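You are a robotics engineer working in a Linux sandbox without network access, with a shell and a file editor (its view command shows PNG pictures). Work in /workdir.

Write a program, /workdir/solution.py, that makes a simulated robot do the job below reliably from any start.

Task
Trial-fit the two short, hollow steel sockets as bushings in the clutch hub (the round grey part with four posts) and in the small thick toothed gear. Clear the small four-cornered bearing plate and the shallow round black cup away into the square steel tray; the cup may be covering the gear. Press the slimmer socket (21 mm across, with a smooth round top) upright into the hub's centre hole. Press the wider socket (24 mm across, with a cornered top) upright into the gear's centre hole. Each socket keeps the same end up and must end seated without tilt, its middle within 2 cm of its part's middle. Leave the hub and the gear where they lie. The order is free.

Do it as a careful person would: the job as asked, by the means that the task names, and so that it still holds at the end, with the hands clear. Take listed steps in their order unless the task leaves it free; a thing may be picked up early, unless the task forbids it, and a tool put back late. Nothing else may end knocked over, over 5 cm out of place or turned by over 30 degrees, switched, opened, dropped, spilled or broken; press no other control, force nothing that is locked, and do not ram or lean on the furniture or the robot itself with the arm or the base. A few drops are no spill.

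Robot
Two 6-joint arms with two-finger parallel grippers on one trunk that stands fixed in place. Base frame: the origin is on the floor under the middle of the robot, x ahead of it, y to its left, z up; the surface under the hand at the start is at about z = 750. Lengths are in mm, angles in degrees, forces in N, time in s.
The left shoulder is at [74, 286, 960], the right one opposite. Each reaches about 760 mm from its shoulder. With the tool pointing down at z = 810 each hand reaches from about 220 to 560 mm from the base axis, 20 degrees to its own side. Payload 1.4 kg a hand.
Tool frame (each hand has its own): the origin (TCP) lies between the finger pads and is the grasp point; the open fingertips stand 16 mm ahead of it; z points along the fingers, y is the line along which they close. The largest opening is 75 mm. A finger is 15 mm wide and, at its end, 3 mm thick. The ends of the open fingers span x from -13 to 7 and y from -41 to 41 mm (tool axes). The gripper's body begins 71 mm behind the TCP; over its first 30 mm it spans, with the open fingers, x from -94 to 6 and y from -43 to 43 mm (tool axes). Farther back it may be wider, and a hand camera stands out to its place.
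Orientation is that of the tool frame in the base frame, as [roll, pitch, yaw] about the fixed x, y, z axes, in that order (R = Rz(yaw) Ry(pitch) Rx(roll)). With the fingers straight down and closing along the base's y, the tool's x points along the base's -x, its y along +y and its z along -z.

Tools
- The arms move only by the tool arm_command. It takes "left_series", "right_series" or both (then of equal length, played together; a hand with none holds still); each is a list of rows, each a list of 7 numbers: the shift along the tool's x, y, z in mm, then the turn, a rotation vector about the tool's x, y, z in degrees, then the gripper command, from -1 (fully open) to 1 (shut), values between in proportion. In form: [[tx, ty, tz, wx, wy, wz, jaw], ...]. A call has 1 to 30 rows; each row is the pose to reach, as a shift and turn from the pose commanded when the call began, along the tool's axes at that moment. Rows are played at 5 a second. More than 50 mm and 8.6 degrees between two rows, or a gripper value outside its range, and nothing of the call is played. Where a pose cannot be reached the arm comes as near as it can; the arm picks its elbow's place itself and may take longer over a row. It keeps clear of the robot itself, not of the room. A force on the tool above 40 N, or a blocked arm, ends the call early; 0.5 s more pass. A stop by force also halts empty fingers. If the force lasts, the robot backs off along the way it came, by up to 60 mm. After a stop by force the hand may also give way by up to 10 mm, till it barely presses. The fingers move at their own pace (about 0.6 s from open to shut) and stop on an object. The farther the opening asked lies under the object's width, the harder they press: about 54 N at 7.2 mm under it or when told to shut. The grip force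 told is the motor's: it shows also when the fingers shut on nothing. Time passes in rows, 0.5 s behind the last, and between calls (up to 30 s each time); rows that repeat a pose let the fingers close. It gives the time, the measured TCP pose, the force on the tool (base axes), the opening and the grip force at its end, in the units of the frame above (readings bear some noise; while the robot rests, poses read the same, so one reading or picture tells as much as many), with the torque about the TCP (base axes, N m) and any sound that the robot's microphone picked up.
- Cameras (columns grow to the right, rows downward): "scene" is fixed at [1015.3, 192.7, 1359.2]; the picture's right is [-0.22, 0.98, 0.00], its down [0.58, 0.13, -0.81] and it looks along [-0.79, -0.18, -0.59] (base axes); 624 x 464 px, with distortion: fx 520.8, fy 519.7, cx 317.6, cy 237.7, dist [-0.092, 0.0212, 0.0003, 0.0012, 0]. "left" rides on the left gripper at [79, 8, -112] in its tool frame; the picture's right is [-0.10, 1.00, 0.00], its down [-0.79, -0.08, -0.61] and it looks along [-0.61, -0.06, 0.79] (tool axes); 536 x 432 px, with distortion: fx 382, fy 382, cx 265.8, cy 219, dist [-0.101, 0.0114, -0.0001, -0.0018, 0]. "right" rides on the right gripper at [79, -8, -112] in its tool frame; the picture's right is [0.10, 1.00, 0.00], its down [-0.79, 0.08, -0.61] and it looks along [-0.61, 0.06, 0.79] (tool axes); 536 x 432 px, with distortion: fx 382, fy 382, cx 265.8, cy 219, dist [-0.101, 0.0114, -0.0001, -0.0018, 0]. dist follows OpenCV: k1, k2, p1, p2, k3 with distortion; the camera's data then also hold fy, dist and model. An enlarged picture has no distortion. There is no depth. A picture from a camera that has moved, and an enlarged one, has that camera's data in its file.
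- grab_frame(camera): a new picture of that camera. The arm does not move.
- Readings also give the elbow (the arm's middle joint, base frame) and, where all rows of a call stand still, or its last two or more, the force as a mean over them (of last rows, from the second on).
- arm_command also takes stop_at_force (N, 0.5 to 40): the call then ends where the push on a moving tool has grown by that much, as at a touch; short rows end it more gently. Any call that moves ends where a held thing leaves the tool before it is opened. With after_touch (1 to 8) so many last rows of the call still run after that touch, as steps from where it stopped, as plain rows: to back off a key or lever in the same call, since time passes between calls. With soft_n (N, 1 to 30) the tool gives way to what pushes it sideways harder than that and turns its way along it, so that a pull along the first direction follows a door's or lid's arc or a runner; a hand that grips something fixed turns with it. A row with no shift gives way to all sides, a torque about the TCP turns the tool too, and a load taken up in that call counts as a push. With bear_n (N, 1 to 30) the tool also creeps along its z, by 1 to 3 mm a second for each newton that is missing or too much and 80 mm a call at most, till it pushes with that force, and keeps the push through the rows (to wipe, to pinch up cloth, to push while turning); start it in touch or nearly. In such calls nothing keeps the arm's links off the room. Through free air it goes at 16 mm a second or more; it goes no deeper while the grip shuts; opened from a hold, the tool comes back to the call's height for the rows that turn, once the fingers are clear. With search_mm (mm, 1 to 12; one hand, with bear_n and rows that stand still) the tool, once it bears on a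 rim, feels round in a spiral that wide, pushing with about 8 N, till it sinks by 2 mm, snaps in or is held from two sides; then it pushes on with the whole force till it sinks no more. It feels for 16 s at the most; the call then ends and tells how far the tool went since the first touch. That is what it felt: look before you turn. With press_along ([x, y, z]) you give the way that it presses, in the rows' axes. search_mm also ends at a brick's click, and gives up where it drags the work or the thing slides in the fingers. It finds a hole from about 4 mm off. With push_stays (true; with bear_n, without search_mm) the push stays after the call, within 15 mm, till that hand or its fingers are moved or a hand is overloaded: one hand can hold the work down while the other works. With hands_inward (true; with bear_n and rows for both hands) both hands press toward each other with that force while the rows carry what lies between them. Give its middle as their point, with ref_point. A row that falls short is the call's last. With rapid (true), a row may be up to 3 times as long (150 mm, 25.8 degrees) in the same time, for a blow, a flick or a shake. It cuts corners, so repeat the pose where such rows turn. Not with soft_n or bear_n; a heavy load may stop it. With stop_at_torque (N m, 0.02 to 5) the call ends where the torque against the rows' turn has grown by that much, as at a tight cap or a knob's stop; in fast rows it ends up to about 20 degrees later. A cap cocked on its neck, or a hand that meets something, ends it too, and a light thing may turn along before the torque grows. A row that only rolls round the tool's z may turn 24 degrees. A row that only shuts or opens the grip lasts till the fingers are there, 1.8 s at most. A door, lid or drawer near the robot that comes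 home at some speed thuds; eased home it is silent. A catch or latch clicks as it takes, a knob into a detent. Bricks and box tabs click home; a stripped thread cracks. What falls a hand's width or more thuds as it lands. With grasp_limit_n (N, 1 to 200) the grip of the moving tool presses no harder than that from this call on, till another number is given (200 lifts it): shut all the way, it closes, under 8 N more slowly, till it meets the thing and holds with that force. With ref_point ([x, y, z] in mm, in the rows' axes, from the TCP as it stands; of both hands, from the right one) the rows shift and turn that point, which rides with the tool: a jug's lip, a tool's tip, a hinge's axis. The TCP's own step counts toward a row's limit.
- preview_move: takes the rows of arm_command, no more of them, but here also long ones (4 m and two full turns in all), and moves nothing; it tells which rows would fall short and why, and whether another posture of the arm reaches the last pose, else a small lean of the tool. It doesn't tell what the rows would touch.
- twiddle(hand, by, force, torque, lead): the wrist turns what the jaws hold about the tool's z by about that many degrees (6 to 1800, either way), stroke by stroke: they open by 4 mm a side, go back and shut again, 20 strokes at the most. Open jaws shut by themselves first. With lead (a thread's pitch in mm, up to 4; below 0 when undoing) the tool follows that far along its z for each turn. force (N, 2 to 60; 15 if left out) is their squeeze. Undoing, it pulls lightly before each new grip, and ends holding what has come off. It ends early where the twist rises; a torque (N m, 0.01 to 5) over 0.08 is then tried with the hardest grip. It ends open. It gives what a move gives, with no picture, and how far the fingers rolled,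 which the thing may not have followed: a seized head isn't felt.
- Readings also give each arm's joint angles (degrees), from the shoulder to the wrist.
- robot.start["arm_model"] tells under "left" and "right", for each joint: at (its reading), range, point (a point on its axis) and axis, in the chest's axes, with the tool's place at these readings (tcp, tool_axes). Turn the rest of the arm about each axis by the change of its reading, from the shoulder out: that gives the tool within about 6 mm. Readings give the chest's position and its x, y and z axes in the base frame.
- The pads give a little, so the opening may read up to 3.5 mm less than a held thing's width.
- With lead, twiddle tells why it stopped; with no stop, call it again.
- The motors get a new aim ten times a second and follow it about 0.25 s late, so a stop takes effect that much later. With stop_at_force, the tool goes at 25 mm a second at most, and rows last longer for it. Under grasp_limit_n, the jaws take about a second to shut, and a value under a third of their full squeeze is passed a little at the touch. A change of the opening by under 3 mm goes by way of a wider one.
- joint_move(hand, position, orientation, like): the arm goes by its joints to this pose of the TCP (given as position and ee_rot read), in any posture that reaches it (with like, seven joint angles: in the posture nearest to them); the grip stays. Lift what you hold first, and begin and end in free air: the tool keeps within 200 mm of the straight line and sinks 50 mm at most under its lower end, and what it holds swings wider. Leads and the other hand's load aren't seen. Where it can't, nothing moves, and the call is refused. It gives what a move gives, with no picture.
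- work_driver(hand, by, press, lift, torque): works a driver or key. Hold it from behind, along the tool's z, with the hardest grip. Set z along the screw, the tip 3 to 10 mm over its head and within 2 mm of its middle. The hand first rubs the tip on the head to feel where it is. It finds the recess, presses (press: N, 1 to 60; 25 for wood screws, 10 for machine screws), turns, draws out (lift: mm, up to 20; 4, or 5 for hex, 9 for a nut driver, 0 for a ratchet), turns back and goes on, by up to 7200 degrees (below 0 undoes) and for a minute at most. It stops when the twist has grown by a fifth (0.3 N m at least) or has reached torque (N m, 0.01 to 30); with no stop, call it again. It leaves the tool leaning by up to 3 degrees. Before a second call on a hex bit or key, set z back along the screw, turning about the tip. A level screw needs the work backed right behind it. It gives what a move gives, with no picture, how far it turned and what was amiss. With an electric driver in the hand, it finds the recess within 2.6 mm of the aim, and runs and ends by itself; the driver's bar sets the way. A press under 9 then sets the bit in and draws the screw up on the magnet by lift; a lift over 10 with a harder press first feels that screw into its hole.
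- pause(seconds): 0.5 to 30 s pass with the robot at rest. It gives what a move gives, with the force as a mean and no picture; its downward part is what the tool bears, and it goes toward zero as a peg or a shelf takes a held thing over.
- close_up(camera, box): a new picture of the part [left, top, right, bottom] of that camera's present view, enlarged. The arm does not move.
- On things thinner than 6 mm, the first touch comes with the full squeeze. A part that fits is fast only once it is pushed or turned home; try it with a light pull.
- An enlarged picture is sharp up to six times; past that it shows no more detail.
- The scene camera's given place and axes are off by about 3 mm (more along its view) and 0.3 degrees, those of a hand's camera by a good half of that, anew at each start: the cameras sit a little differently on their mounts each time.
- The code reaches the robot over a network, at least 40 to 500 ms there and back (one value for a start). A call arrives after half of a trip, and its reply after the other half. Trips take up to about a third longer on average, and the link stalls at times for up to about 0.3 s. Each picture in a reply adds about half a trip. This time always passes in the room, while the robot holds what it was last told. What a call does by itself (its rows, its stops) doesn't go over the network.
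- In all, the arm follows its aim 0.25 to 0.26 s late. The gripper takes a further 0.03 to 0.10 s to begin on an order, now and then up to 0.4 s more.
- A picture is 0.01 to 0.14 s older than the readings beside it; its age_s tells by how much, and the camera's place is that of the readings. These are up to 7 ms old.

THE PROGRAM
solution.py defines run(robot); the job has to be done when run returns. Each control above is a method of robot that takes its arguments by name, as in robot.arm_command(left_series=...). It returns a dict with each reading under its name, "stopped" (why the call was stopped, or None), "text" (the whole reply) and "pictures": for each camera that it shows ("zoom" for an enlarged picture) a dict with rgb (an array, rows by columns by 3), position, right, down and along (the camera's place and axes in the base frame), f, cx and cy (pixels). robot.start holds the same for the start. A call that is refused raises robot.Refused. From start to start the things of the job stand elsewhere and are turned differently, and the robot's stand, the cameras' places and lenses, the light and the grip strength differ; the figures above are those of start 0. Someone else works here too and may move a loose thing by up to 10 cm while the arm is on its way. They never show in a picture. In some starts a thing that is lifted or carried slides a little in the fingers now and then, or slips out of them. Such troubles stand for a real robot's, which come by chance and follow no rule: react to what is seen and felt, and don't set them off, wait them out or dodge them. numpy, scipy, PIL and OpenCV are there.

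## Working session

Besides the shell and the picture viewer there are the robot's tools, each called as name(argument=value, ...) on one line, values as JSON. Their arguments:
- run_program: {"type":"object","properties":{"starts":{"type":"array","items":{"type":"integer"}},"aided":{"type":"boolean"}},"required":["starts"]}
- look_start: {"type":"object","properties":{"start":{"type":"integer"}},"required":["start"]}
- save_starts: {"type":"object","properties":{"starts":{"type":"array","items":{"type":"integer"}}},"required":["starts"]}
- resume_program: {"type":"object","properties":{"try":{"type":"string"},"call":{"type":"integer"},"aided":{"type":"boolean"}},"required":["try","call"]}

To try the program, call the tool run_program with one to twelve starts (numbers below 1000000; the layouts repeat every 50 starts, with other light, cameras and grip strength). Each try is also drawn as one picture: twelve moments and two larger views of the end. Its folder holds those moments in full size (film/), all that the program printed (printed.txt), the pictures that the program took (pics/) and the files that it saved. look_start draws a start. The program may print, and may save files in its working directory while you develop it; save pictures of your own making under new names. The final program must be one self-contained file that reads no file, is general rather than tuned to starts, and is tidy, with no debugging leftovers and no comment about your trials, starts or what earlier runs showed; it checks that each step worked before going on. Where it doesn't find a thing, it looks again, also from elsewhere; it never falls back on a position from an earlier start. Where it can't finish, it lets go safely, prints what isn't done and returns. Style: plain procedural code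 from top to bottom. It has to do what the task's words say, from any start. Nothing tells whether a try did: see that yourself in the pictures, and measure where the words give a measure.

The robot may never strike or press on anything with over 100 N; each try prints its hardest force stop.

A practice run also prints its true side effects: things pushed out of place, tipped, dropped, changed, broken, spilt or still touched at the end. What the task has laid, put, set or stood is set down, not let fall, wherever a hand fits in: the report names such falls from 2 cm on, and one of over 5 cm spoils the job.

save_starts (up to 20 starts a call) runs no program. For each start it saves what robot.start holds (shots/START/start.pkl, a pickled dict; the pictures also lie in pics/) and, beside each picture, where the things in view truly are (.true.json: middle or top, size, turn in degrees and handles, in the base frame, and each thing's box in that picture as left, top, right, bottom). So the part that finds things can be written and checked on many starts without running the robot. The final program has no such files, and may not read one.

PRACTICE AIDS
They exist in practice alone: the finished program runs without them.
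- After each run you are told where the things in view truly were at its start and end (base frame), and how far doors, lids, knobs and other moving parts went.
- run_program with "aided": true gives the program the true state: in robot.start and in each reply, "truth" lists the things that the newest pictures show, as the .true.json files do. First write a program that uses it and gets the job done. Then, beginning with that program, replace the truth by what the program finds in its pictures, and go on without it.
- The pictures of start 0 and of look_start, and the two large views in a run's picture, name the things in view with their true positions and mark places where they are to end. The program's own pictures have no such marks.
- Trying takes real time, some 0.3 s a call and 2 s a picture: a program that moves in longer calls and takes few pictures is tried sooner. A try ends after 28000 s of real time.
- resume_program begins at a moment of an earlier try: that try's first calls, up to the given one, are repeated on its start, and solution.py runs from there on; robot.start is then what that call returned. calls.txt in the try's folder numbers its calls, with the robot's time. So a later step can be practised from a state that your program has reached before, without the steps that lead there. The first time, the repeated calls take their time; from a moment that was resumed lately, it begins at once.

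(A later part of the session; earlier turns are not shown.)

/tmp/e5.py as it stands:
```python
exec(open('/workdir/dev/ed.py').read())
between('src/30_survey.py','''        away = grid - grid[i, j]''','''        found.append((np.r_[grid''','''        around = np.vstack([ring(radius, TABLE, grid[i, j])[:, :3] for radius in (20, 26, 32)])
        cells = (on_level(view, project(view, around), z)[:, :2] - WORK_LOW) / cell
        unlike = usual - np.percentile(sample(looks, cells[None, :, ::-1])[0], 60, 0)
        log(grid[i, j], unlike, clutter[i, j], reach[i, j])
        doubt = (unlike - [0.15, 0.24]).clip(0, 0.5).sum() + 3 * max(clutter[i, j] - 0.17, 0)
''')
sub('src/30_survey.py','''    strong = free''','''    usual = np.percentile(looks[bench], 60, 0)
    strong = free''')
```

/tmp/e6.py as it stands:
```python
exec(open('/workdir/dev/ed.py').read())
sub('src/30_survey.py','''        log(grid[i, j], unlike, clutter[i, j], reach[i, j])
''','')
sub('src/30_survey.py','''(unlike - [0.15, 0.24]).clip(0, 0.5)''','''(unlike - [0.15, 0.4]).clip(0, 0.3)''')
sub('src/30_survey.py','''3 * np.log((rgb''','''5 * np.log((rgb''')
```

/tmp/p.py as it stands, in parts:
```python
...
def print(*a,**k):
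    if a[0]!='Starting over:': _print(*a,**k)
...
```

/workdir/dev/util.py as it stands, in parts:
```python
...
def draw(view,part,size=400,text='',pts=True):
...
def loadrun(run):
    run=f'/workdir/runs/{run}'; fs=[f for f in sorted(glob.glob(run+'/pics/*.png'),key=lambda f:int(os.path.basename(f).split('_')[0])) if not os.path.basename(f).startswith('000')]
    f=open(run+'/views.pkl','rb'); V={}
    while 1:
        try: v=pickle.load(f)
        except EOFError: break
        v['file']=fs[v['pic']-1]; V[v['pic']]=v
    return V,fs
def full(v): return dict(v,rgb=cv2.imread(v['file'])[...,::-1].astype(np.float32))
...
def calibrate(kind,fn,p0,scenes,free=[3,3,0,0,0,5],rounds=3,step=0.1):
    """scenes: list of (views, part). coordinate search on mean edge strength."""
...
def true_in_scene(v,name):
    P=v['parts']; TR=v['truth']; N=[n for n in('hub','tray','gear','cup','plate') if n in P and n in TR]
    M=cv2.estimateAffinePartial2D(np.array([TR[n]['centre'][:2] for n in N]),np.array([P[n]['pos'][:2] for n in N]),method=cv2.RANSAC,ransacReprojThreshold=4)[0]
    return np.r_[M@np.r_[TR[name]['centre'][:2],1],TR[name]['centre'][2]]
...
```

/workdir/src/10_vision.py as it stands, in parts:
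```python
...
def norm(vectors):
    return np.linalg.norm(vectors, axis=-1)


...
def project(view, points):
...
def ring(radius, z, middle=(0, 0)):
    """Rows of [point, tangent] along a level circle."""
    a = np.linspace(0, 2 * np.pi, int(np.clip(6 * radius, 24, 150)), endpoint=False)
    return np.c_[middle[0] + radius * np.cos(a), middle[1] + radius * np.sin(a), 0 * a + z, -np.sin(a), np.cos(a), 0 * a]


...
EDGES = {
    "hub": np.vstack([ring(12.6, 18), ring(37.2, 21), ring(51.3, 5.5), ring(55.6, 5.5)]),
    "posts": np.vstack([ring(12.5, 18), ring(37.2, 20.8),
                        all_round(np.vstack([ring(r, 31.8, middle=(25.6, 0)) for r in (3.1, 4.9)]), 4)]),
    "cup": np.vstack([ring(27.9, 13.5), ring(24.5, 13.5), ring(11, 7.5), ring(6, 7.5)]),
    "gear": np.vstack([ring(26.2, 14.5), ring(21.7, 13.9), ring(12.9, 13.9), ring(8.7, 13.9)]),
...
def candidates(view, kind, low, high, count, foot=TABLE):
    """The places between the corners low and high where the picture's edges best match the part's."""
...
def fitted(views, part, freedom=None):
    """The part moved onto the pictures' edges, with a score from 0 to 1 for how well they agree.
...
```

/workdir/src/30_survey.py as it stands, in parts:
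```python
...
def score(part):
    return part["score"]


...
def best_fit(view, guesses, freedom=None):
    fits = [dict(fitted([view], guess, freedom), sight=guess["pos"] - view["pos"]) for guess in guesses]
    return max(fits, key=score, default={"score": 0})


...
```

```bash
cd /workdir && cat src/60_press.py src/70_run.py dev/hook.py dev/exp12.py; cat steps.sh show.sh; cat dev/ed.py
```

```text
# ---------------------------------------------------------------- pressing a socket in

ENTRY_FORCE = {"wide": 15.0, "slim": 19.0}
SEAT_FORCE = {"wide": 19.0, "slim": 24.0}
TWIST_STEP = 5.0
SPLINE_FROM_POST, SPLINE_PITCH = 12.6, 15.0


def foot_of(job, hand):
    return placed(true_pose(job, hand), job[hand]["held"]["pos"])


def in_step(job, name, heading):
    """The nearest heading at which the held socket can mesh with the hub's splines."""
    if name == "slim":
        return heading + wrap(yaw_of(job["parts"]["hub"]) + SPLINE_FROM_POST - heading, SPLINE_PITCH)
    return heading


def rock(job, hand, heading, tilt, force, swings):
    """Bear on the socket where it is, twisting it to and fro. Gives its foot's place from the hole's mouth."""
    name, foot, frame = job[hand]["held"]["kind"], foot_of(job, hand), turn([0, 0, heading])
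    aside = ((foot - mouth_of(job, name)) @ frame)[1]
    poses = [holding_pose(job, hand, foot, heading + twist, tilt) for twist in [0] + [3, 4, 0, -3, -4, 0] * swings]
    straight(job, hand, poses[0], push=force * frame @ [0.1, np.clip(-0.05 * aside, -0.1, 0.1), -1], then=poses[1:])
    view = look(job, hand)
    host = fitted([view], fitted([view], job["parts"][HOST[name]]))
    job["parts"][HOST[name]] = host if score(host) > 0.65 else sighted(job, hand, view, HOST[name])
    off = (foot_of(job, hand) - mouth_of(job, name)) @ frame
    log('  ROCK hd %.0f t%.0f' % (heading, tilt), off, 'ph %.0f' % (heading - in_step(job, name, heading)), 'Fz', job['reading'][hand + '_ft_force'][2], rel(name))
    return off


def is_cocked(off):
    """Whether the hand has run on beyond the hole, as when the socket hangs on its rim and swings in the fingers."""
    return off[0] > 2.8 and off[2] > -8 or norm(off[:2]) > 6


def land(job, hand, name, heading):
    """Set the tilted socket down just short of its hole, so that its low edge dips into it."""
    mouth = mouth_of(job, name)
    pose = holding_pose(job, hand, mouth + turn([0, 0, heading]) @ [-2.5, 0, 0], heading, HOOK_TILT)
    settle(job, hand, shifted(pose, 5 * UP), 1.3)
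    for below in (2, 4, 6):
        straight(job, hand, shifted(pose, -below * UP), 2, push=NO_FORCE)
        if foot_of(job, hand)[2] < mouth[2] + 0.5:
            break
    log('  LAND', below, (foot_of(job, hand) - mouth) @ turn([0, 0, heading]))


def twist_in(job, hand, name, headings):
    """Press the low edge against the hole's wall and turn on through the headings till the socket sinks.

    Gives the heading at which it did, or None."""
    rim, yaw = -1.0, yaw_of(job["parts"][HOST[name]])
    for heading in headings:
        off = rock(job, hand, heading, HOOK_TILT, ENTRY_FORCE[name], 1)
        rim = max(rim, off[2])
        turned = abs(wrap(yaw_of(job["parts"][HOST[name]]) - yaw, 90))
        if not is_cocked(off) and (off[2] < rim - 0.9 or turned > 3):
            heading = in_step(job, name, heading)
            off = rock(job, hand, heading, HOOK_TILT / 3, ENTRY_FORCE[name], int(off[2] > rim - 5))
        if is_cocked(off):
            break
        if off[2] < rim - 3.2 or turned > 9:
            return heading
    return None


def grip_higher(job, hand, name, heading):
    """Shift the fingers to the top of a socket that has entered its hole."""
    release(job, hand, 8)
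    socket = standing(name, sight_in_hole(job, hand, look(job, hand), name)["pos"], heading)
    lean = np.degrees(np.arccos(-true_pose(job, hand)["rot"][2, 2])) + HOOK_TILT / 3
    settle(job, hand, grip_pose(name, socket["pos"], heading, lean, PRESS_LEVEL), 1.5)
    shut_on(job, hand, name)
    job[hand]["held"] = relative(true_pose(job, hand), socket)
    del job["parts"][name]
    log('  REGRIP', job[hand]['held']['pos'], gap_of(job, hand), rel(name))


def push_home(job, hand, name, heading):
    """Stand the socket upright and press it down till it sinks no more. Gives its depth."""
    depth = 0.0
    for count in range(12):
        off = rock(job, hand, heading, 0, SEAT_FORCE[name], 2)
        progress, depth = -off[2] - depth, -off[2]
        if is_cocked(off):
            return 0.0
        if progress < 0.8 and (depth > SEAT_DEPTH - 2 or count > 3):
            break
    return depth


def lift_off(job, hand, name):
    """Raise the hand a little from the socket's part. If the part comes along, set it down again and give False."""
    straight(job, hand, true_pose(job, hand), push=NO_FORCE)
    look(job, hand)
    down, host = true_pose(job, hand), job["parts"][HOST[name]]
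    view = settle(job, hand, shifted(down, 11 * UP), 3)
    guesses = [host, compose(true_pose(job, hand), relative(down, host))]
    for _ in range(3):
        guesses = [fitted([view], guess, [5, 5, 5, 2, 2, 5]) for guess in guesses]
    stayed = max(guesses, key=score)["pos"][2] < TABLE + 2.5
    log('  LIFT', stayed, [(g['pos'] - host['pos'], round(score(g), 2)) for g in guesses])
    if not stayed:
        straight(job, hand, down, 2, push=-2 * UP)
    return stayed


def leave_socket(job, hand, name):
    """Let go of a socket in its hole without taking its part along, and see how deep it stands."""
    release(job, hand, 6)
    for twist in (10, -20, 10):
        if lift_off(job, hand, name):
            break
        set_gap(job, hand, gap_of(job, hand))
        straight(job, hand, nudged(true_pose(job, hand), np.array([0, 0, 0, 0, 0, twist])), push=-6 * UP)
    settle(job, hand, shifted(true_pose(job, hand), 12 * UP), 3)
    set_gap(job, hand, OPENING[name])
    sight_in_hole(job, hand, look(job, hand), name)


def press_in(job, name):
    plan = approach(job, name)
    if not plan:
        raise RuntimeError(f"no hand reaches both the {name} socket and the {HOST[name]}")
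    hand, heading, lean = plan
    entered = depth_of(job, name) > 2
    heading = pick_up(job, name, *plan)
    if entered and (push_home(job, hand, name, heading) > 8 or not lift_off(job, hand, name)):
        return leave_socket(job, hand, name)
    _, spot, middle = best_delivery(job, hand, name, lean)
    if spot is None:
        raise RuntimeError(f"the {HOST[name]} is out of reach")
    view = carry(job, hand, holding_pose(job, hand, spot, middle))
    for way in (1, -1, 1, -1):
        sight_load(job, hand, view)
        sighted(job, hand, view, HOST[name])
        headings = middle + wrap(in_step(job, name, middle) - middle, TWIST_STEP) + way * TWIST_STEP * np.r_[-4, -4:5]
        land(job, hand, name, headings[0])
        heading = twist_in(job, hand, name, headings)
        if heading is not None:
            grip_higher(job, hand, name, heading)
        if heading is not None and push_home(job, hand, name, heading) > 8 or not lift_off(job, hand, name):
            return leave_socket(job, hand, name)
        view = look(job, hand)
    raise RuntimeError(f"the {name} socket did not go in")


# ---------------------------------------------------------------- the job

ORDER = ("cup", "plate", "wide", "slim")
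MOST_TRIES = 7


def is_done(job, name):
    return depth_of(job, name) > SEAT_DEPTH - 2 if name in SOCKETS else in_tray(job, name)


def put_back(job, hand):
    """Set down what the hand holds where it came from. A socket that sticks in its hole stays there."""
    name = job[hand]["held"]["kind"]
    if name in SOCKETS and norm(foot_of(job, hand) - mouth_of(job, name) + 8 * UP) < 14 and not lift_off(job, hand, name):
        return leave_socket(job, hand, name)
    straight(job, hand, true_pose(job, hand), push=NO_FORCE)
    carry(job, hand, job[hand]["origin"])
    set_down(job, hand, job[hand]["origin"])


def let_go(job, hand):
    """Put back what the hand still holds, and take the hand out of the way."""
    for _ in range(3):
        try:
            if "held" in job[hand] and gap_of(job, hand) > 5:
                put_back(job, hand)
            job[hand].pop("held", None)
            park(job, hand)
            return
        except (RuntimeError, job["robot"].Refused) as trouble:
            log('TROUBLE in let_go', trouble)
            print("While letting go:", trouble)


def run(robot):
    job = {"robot": robot, "reading": robot.start, "parts": {}, "notes": []}
    for hand in HANDS:
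        job[hand] = {"shift": np.zeros(3), "twist": np.eye(3), "lead": np.zeros(6), "strain": np.zeros(6),
                     "force": NO_FORCE, "gap": FULL_GAP, "failed": []}
        measure_mount(job, hand)
        let_go(job, hand)
    tries = dict.fromkeys(ORDER, 0)
    while True:
        survey(job)
        undone = [name for name in ORDER if not is_done(job, name)]
        ready = [name for name in undone if tries[name] < MOST_TRIES and {name, HOST.get(name, "tray")} <= set(job["parts"])]
        if not ready:
            break
        name = ready[0]
        tries[name] += 1
        log('STEP', name)
        step = clear_away if name not in SOCKETS else stand_up if tilt_of(job["parts"][name]) else press_in
        try:
            step(job, name)
        except (RuntimeError, robot.Refused) as trouble:
            log('TROUBLE', trouble)
            print("Starting over:", trouble)
        for hand in HANDS:
            let_go(job, hand)
    print("Not done: " + ", ".join(undone) if undone else "All done.")

# ======== development hooks
import pickle,time,sys
np.set_printoptions(precision=1,suppress=True,linewidth=200)
LOG=open('log.txt','w')
def log(*a): print(*a,file=LOG,flush=True)
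NAMES={'clutch lifter plate':'plate','steel soaking tray':'tray','socket21':'slim','socket24':'wide','clutch hub':'hub','oil spinner cup':'cup','primary drive gear':'gear','low round stool':'stool'}
TR={}; CF=open('calls.pkl','wb')
def rel(n):
    if n not in TR or HOST[n] not in TR: return ''
    return 'true %s H%d yaw %d tilt %d'%(np.subtract(TR[n]['centre'],TR[HOST[n]]['centre']).astype(int),TR[HOST[n]]['yaw'],wrap(TR[n]['yaw']-TR[HOST[n]]['yaw'],45),TR[n]['tilt'])
def note_truth(r):
    for t in r.get('truth') or []:
        n=t['name']
        if n=='socket': n+=str(int(t['size'][0]))
        if n in NAMES:
            n=NAMES[n]; k=lambda t:(t['centre'],t['yaw'],t['tilt'])
            if n not in TR or k(TR[n])!=k(t): log('      TRUE',n,*k(t),t['foot_top_z'])
            TR[n]=t
class Spy:
    def __init__(s,robot): s.r=robot; s.start=robot.start; s.Refused=robot.Refused; s.n=0; s.pic=0; note_truth(s.start)
    def __getattr__(s,name):
        def f(**kw):
            r=getattr(s.r,name)(**kw); s.n+=1
            if r.get('pictures'): s.pic+=1
            if name=='arm_command':
                h='left' if 'left_series' in kw else 'right'; o={k:v for k,v in kw.items() if 'series' not in k}
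                ex={k:v for k,v in r.items() if not k.startswith(('left_','right_','chest')) and 'joints allow' not in k and k not in('text','truth','pictures','clock') and v is not None}
                log('    #%d t%.0f'%(s.n,r['clock']),h[0],len(kw[h+'_series']),r[h+'_position'],'F',r[h+'_ft_force'],'gap',r[h+'_finger_gap'],r[h+'_gripper_force'],o or '','EXTRA' if ex else '',ex or '')
            if name=='arm_command': pickle.dump((s.n,kw,{k:v for k,v in r.items() if k not in('text','truth','pictures')}),CF); CF.flush()
            note_truth(r); r.pop('truth',None)
            return r
        return f
VF=open('views.pkl','wb')
def keep(job,v,tag):
    pickle.dump(dict({k:v[k] for k in('pos','rot','f','c','dist')},pic=job['robot'].pic,tag=tag,truth=dict(TR),sure=v.get('sure'),
        gaps={h:gap_of(job,h) for h in HANDS},held={h:job[h].get('held') for h in HANDS if h in job},
        tools={h:true_pose(job,h) for h in HANDS if h in job},parts={k:dict(p) for k,p in job['parts'].items() if p}),VF); VF.flush()
_look=look
def look(job,hand,*a):
    v=_look(job,hand,*a); p=true_pose(job,hand); keep(job,v,'look '+hand)
    log('    look pic',job['robot'].pic,hand[0],v.get('agreeing'),'tool',p['pos'],Rotation.from_matrix(p['rot']@DOWN).as_euler('ZYX',degrees=True),'shift',job[hand]['shift'],turn_vector(job[hand]['twist']))
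    return v
_enlarged=enlarged
def enlarged(job,view,box):
    f=sys._getframe(1); names=[]
    while f and len(names)<4: names.append(f.f_code.co_name); f=f.f_back
    v=_enlarged(job,view,box); keep(job,v,'zoom '+view['camera']+' '+' '.join(names))
    if 'mosaic' not in names: log('    zoom pic',job['robot'].pic,view['camera'])
    return v
_run=run
def run(robot):
    t=time.time(); robot=Spy(robot)
    try: _run(robot)
    except Exception as e:
        import traceback; log(traceback.format_exc()); print("CRASH",repr(e))
    finally: print('real %.0f s, cpu %.0f, calls %d, pics %d'%(time.time()-t,time.process_time(),robot.n,robot.pic))
# practice only: drop each socket once or twice during the carry
MOST_TRIES=6
DROP={'cup':2,'plate':2,'slim':1,'wide':1}; ST={}
_carry=carry; _play=play
def carry(job,hand,goal):
    name=job[hand]['held']['kind']
    if sys._getframe(1).f_code.co_name in('press_in','clear_away') and DROP[name]:
        rng=np.random.default_rng(int(abs(job['parts']['hub']['pos'].sum())*1000)); DROP[name]-=1
        if name in SOCKETS:
            straight(job,hand,shifted(true_pose(job,hand),30*UP))
            straight(job,hand,nudged(true_pose(job,hand),np.r_[15,0,0,turn([0,0,rng.uniform(0,360)])@[42,0,0]])); ST['n']=0
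        else: ST['n']=int(rng.uniform(14,12+norm((goal['pos']-true_pose(job,hand)['pos'])[:2])/9))
    try: return _carry(job,hand,goal)
    finally: ST.pop('n',None)
def play(job,hand,rows,touching=False):
    if 'n' in ST:
        if ST['n']<len(rows):
            k=ST.pop('n'); rows=list(rows)+[rows[-1]]*9
            series=[[float(v) for v in r]+[1.0 if i<k else -0.3] for i,r in enumerate(rows[:k+4])]
            job['reading']=job['robot'].arm_command(**{hand+'_series':series})
            try: straight(job,hand,shifted(true_pose(job,hand),UP))
            except RuntimeError: pass
            job[hand]['gap']=50; job[hand].pop('held')
            raise RuntimeError('test drop')
        ST['n']-=len(rows)
    return _play(job,hand,rows,touching)
_survey=survey
def survey(job):
    _survey(job); P=job['parts']
    s=' | '.join('%s true %s t%d seen %s'%(n[0],np.array(TR[n]['centre'],int),TR[n]['tilt'],(P[n]['pos'].astype(int),tilt_of(P[n])) if n in P else None) for n in SOCKETS if n in TR).replace('array','')
    log('SURVEY',s)
    for n in CLEARED:
        if n in TR and not (in_tray(job,n) and TR[n]['centre'][2]<763): log('SURVEY',n,np.array(TR[n]['centre'],int),TR[n]['tilt'],'seen',(middle_of(P[n]).round(),round(np.degrees(np.arccos(min(1,P[n]['rot'][2,2]))))) if n in P else None)
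_is_done=is_done
def is_done(job,name):
    if name in SOCKETS: return DROP[name]==0 and TR[name]['tilt']<5
    return _is_done(job,name)
_print=print
def print(*a,**k):
    if a[0]!='Starting over:': _print(*a,**k)
#!/bin/bash
# steps.sh run [pattern]
grep -E "${2:-^(STEP|TROUBLE|SURVEY|Trace|.*Error)}" /workdir/runs/$1/log.txt | sed 's/np.float64//g; s/array//g; s/\(\.[0-9][0-9]\)[0-9]*/\1/g; s/[](),[]//g; s/\. / /g; s/  */ /g; s/SURVEY/S/; s/ true//g; s/as it was thought to be//; s/where it was thought to be/there/' | cut -c1-110 | uniq | tr '\n' ';' | sed 's/STEP/\n*/g'; echo
#!/bin/bash
# show.sh run step [pattern]
awk '/^STEP/{p=($2=="'$2'")} p' /workdir/runs/$1/log.txt | grep -E "${3:-^(STEP|TROUBLE|  LAND|  LIFT|  REGRIP|  ROCK|  load)}" | cut -c1-140 | sed 's/  */ /g; s/\[ /[/g; s/ ROCK hd//; s/ true//; s/array//g; s/tilt /t/g'
def sub(f,a,b):
    f='/workdir/'+f; s=open(f).read(); assert s.count(a)==1,(f,a,s.count(a)); open(f,'w').write(s.replace(a,b))
def between(f,a,b,new):
    f='/workdir/'+f; s=open(f).read(); i=s.index(a); j=s.index(b,i) if b else len(s); open(f,'w').write(s[:i]+new+s[j:])
```

```bash
cd /workdir && cat dev/base.py dev/util.py dev/e5.py dev/e6.py; ls runs | tail -40; ls runs/034_start2*; df -h /workdir | tail -1; free -m
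```

```text
import os,sys
os.chdir('/workdir'); sys.path.insert(0,'/workdir')
import glob as _g
for _f in sorted(_g.glob('src/*.py'))+['dev/util.py']: exec(compile(open(_f).read(),_f,'exec'))
import pickle,json,time,sys,glob,os
from mont import mont
np.set_printoptions(precision=2,suppress=True,linewidth=200)
NAMES={'clutch lifter plate':'plate','steel soaking tray':'tray','socket21':'slim','socket24':'wide','clutch hub':'hub','oil spinner cup':'cup','primary drive gear':'gear','low round stool':'stool'}
def truth(tr):
    T={}
    for t in tr:
        n=t['name']
        if n=='socket': n+=str(int(t['size'][0]))
        if n in NAMES: T[NAMES[n]]=t
    return T
def loadpic(f):
    f=f.replace('.png',''); p=json.load(open(f+'.json')); p['rgb']=cv2.imread(f+'.png')[...,::-1]; return view_of(p)
def draw(view,part,size=400,text='',pts=True):
    P,_=outline(view,part); px=project(view,P); c=(px.max(0)+px.min(0))/2; h=(px.max(0)-px.min(0)).max()*0.7+5
    s=size/2/h; M=np.array([[s,0,size/2-c[0]*s],[0,s,size/2-c[1]*s]])
    im=cv2.warpAffine(view['rgb'],M,(size,size),flags=cv2.INTER_CUBIC)
    im=np.ascontiguousarray((255*(im.clip(0,255)/255)**0.7).astype(np.uint8)[...,::-1])
    if pts:
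        for p in (px-c)*s+size/2: cv2.circle(im,tuple(np.round(p*8).astype(int)),6,(0,255,0),-1,cv2.LINE_AA,3)
    cv2.putText(im,text,(3,14),0,0.45,(0,255,255),1)
    return im
def loadrun(run):
    run=f'/workdir/runs/{run}'; fs=[f for f in sorted(glob.glob(run+'/pics/*.png'),key=lambda f:int(os.path.basename(f).split('_')[0])) if not os.path.basename(f).startswith('000')]
    f=open(run+'/views.pkl','rb'); V={}
    while 1:
        try: v=pickle.load(f)
        except EOFError: break
        v['file']=fs[v['pic']-1]; V[v['pic']]=v
    return V,fs
def full(v): return dict(v,rgb=cv2.imread(v['file'])[...,::-1].astype(np.float32))
def loadcalls(run):
    f=open(f'/workdir/runs/{run}'+'/calls.pkl','rb'); C=[]
    while 1:
        try: C.append(pickle.load(f))
        except EOFError: return C
def calibrate(kind,fn,p0,scenes,free=[3,3,0,0,0,5],rounds=3,step=0.1):
    """scenes: list of (views, part). coordinate search on mean edge strength."""
    p=np.array(p0,float)
    def val(p):
        t=0
        for views,part in scenes:
            for v in views:
                _,_,_,ac,pw,_=edge_profiles(v,dict(part,edges=fn(p)),np.zeros(1)); t+=(ac/(pw+0.05**2)).mean()
        return t/sum(len(v) for v,_ in scenes)
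    for r in range(rounds):
        scenes[:]=[(v,fitted(v,dict(q,edges=fn(p)),free)) for v,q in scenes]
        for i in range(len(p)):
            c=[p+np.eye(len(p))[i]*d*step for d in range(-8,9)]; p=max(c,key=val)
        print(p,round(val(p),3),np.array([q['score'] for _,q in scenes]))
    return p
def log(*a): pass
def fakejob(v):
    job={'parts':v['parts'],'reading':{}}
    for h in v['tools']:
        job[h]={'shift':np.zeros(3),'twist':np.eye(3)}
        if v['held'][h]: job[h]['held']=v['held'][h]
        job['reading'].update({h+'_position':v['tools'][h]['pos'],h+'_ee_rot':Rotation.from_matrix(v['tools'][h]['rot']).as_euler('xyz',degrees=True),h+'_finger_gap':v['gaps'][h]})
    return job
def crop(v,p,r,size=230):
    im=cv2.imread(v['file']); c=project(v,np.array(p,float)); s=size/2/(r*v['f'][0]/norm(np.array(p)-v['pos']))
    return (255*(cv2.warpAffine(im,np.array([[s,0,size/2-c[0]*s],[0,s,size/2-c[1]*s]]),(size,size),flags=cv2.INTER_CUBIC)/255)**0.7).astype(np.uint8)
def surveys(run):
    V,fs=loadrun(run); vs=[v for v in V.values() if 'scene' in v['tag'] and 'mosaic' in v['tag']]
    return [vs[i:i+16] for i in range(0,len(vs),16)],V
def true_in_scene(v,name):
    P=v['parts']; TR=v['truth']; N=[n for n in('hub','tray','gear','cup','plate') if n in P and n in TR]
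    M=cv2.estimateAffinePartial2D(np.array([TR[n]['centre'][:2] for n in N]),np.array([P[n]['pos'][:2] for n in N]),method=cv2.RANSAC,ransacReprojThreshold=4)[0]
    return np.r_[M@np.r_[TR[name]['centre'][:2],1],TR[name]['centre'][2]]
def latest_runs(pat='02[1-9]'):
    R={}
    for r in sorted(glob.glob(f'/workdir/runs/{pat}_*')): R[int(r.split('start')[1])]=os.path.basename(r)
    return [R[k] for k in sorted(R)]
exec(open('/workdir/dev/base.py').read())
ims=[]
for s,n,r in [(2,'cup',45),(3,'cup',45),(14,'cup',45),(18,'cup',45),(11,'cup',45),(14,'plate',50)]:
    V,fs=loadrun(f'034_start{s}'); vs=list(V.values()); end=vs[-1]['truth'][n]['centre']
    ref=[v for v in vs if len(v['parts'])>3][0]; p=true_in_scene(dict(ref,truth=dict(ref['truth'],x={'centre':end})),'x'); col=[]
    vs=[v for v in vs if n in v['truth'] and norm(np.subtract(v['truth'][n]['centre'],end))<3]
    for scene in (True,False):
        C=[v for v in vs if ('scene' in v['tag'])==scene and (abs(project(v,p)-[268,216])<170).all() and (not scene or 'mosaic' in v['tag'])]
        col.append(crop(max(C,key=lambda v:v['f'][0]/norm(v['pos']-p)),p,r,330) if C else np.zeros((330,330,3),np.uint8))
    ims+=col
cv2.imwrite('v/t.png',np.vstack([np.hstack(ims[i:i+4]) for i in (0,4,8)]))
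exec(open('/workdir/dev/base.py').read())
ims=[]
slope=lambda f:turn_vector(f['rot']@turn([0,0,-yaw_of(f)]))[:2].round()
for run,n in [('033_start20','cup'),('033_start26','cup'),('033_start4','cup'),('028_start18','plate'),('029_start16','plate'),('029_start22','cup')]:
    S,V=surveys(run); k=1 if run[:3]=='033' else 2 if run[:3]=='028' else 0
    large=stitched([full(v) for v in S[k]]); ref=[v for v in V.values() if v['pic']>S[k][-1]['pic'] and 'look' in v['tag']][0]
    T=ref['truth'][n]; p=true_in_scene(dict(ref,parts={a:b for a,b in ref['parts'].items() if a!=n}),n); q=ref['parts'][n]; t=time.time()
    w=cropped(large,p,60); f=sloping_fit(w,n,[q['pos']]); print(run,n,T['tilt'],'scene',round(score(q),2),round(score(f),2),slope(f),middle_of(f)-p,'%.1fs'%(time.time()-t)); ims.append(draw(w,f,260))
    Z=[v for v in V.values() if v['pic']>ref['pic'] and 'sighted approach' in v['tag'] and norm(v['tools'][v['tag'].split()[1]]['pos'][:2]-p[:2])<30][0]
    w=masked(fakejob(Z),Z['tag'].split()[1],full(Z)); t=time.time(); f=sloping_fit(w,n,[at_level(f,TABLE+z)['pos'] for z in (2,12,22,32)]); print('      hand',round(score(f),2),slope(f),middle_of(f)-p,'%.1fs'%(time.time()-t)); ims.append(draw(w,f,260))
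cv2.imwrite('v/t.png',np.vstack([np.hstack(ims[0::2]),np.hstack(ims[1::2])]))
030_start22
030_start29
030_start30
030_start32
030_start33
030_start34
030_start35
030_start36
030_start37
030_start38
031_start0
031_start10
031_start15
031_start17
031_start2
031_start24
031_start29
031_start7
032_start10
032_start15
032_start17
032_start24
032_start29
032_start7
033_start1
033_start13
033_start16
033_start20
033_start26
033_start39
033_start4
033_start9
034_start11
034_start14
034_start18
034_start2
034_start21
034_start28
034_start3
034_start7
runs/034_start2:
calls.pkl
calls.txt
film
film.png
log.txt
pics
printed.txt
solution.py
views.pkl

runs/034_start21:
calls.pkl
calls.txt
film
film.png
log.txt
pics
printed.txt
solution.py
views.pkl

runs/034_start28:
calls.pkl
calls.txt
film
film.png
log.txt
pics
printed.txt
solution.py
views.pkl
/dev/vda        252G   11G   71G  13% /
               total        used        free      shared  buff/cache   available
Mem:            3984         387        3403          13         465        3597
Swap:              0           0           0
```

```bash
cd /workdir && python dev/e5.py && for r in 034_start2 034_start3 034_start14 034_start18 034_start11 034_start7 034_start21 034_start28; do echo $r; grep "TRUE cup" runs/$r/log.txt | tail -1;  grep "TRUE plate" runs/$r/log.txt | tail -1; done
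```

```text
034_start2
      TRUE cup [326.0, 164.0, 757.0] 46.0 180 [750.0, 765.0]
      TRUE plate [560.0, 239.0, 756.0] -108.0 0 [750.0, 762.0]
034_start3
      TRUE cup [532.0, 111.0, 757.0] -160.0 180 [750.0, 765.0]
      TRUE plate [633.0, 102.0, 756.0] 179.0 0 [750.0, 762.0]
034_start14
      TRUE cup [387.0, 7.0, 757.0] 34.0 180 [750.0, 765.0]
      TRUE plate [476.0, 111.0, 775.0] -62.0 56 [732.0, 819.0]
034_start18
      TRUE cup [443.0, 33.0, 771.0] 125.0 147 [745.0, 797.0]
      TRUE plate [616.0, 1.0, 756.0] -90.0 0 [750.0, 762.0]
034_start11
      TRUE cup [421.0, 187.0, 776.0] -118.0 56 [739.0, 813.0]
      TRUE plate [407.0, 260.0, 760.0] -48.0 0 [754.0, 766.0]
034_start7
      TRUE cup [533.0, 251.0, 761.0] 2.0 0 [754.0, 769.0]
      TRUE plate [646.0, 196.0, 756.0] -81.0 0 [750.0, 762.0]
034_start21
      TRUE cup [413.0, 216.0, 761.0] 16.0 0 [754.0, 769.0]
      TRUE plate [650.0, -31.0, 756.0] -90.0 0 [750.0, 762.0]
034_start28
      TRUE cup [445.0, 283.0, 761.0] -16.0 0 [754.0, 769.0]
      TRUE plate [651.0, 15.0, 756.0] -97.0 0 [750.0, 762.0]
```

View /workdir/v/t.png

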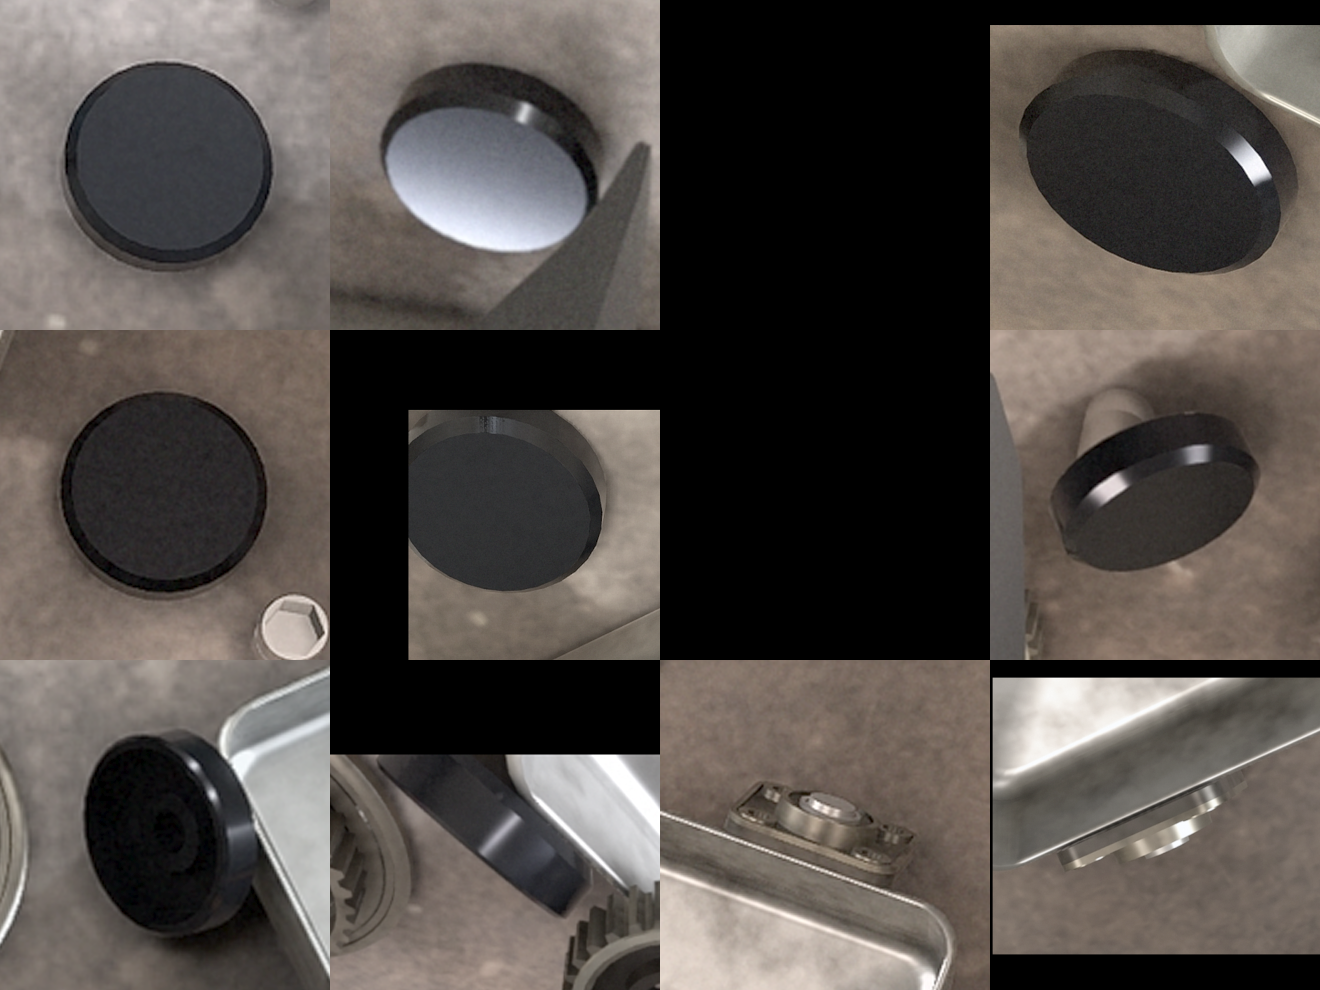

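```bash
cd /workdir && cp -r src src_bak4 && cat > dev/f1.py <<'E'
exec(open('/workdir/dev/base.py').read())
fn=lambda p:np.vstack([ring(p[0],p[1]),ring(p[2],p[3])])
EDGES['underside']=fn([25,15,27.9,12])
scenes=[];ims=[]
for s in (2,3,14):
    V,fs=loadrun(f'034_start{s}'); vs=list(V.values()); end=vs[-1]['truth']['cup']['centre']
    ref=[v for v in vs if len(v['parts'])>3][0]; p=true_in_scene(dict(ref,truth=dict(ref['truth'],x={'centre':end})),'x')
    vs=[v for v in vs if norm(np.subtract(v['truth']['cup']['centre'],end))<3]
    W=[]
    for scene in (True,False):
        C=[v for v in vs if ('scene' in v['tag'])==scene and (abs(project(v,p)-[268,216])<(200 if scene else 150)).all() and 'mosaic' in v['tag']]
        if C: W.append(full(max(C,key=lambda v:v['f'][0]/norm(v['pos']-p))))
    f=best_fit(W[0],candidates(W[0],'underside',p-12,p+12,3)); print(s,len(W),f['pos']-p,score(f))
    scenes.append((W,f))
p=calibrate('underside',fn,[25,15,27.9,12],scenes,[3,3,0,0,0,0])
EDGES['underside']=fn(p)
for W,f in scenes:
    for w in W: f.pop('edges',None); ims.append(draw(w,f,300,str(round(score(fitted([w],f)),2))))
cv2.imwrite('v/t.png',np.hstack(ims))
E
python dev/f1.py
```

```text
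2 1 [ 0.12  0.17 -7.  ] 0.9501405206054145
3 1 [ 0.3  0.7 -7. ] 0.8910064359647102
14 2 [-0.36  0.71 -7.  ] 0.9359660170786522
[24.9 15.2 27.9 11.8] 0.814 [0.95 0.89 0.89]
[24.9 15.2 27.9 11.9] 0.814 [0.95 0.89 0.9 ]
[24.9 15.2 27.9 11.9] 0.814 [0.95 0.89 0.9 ]
```

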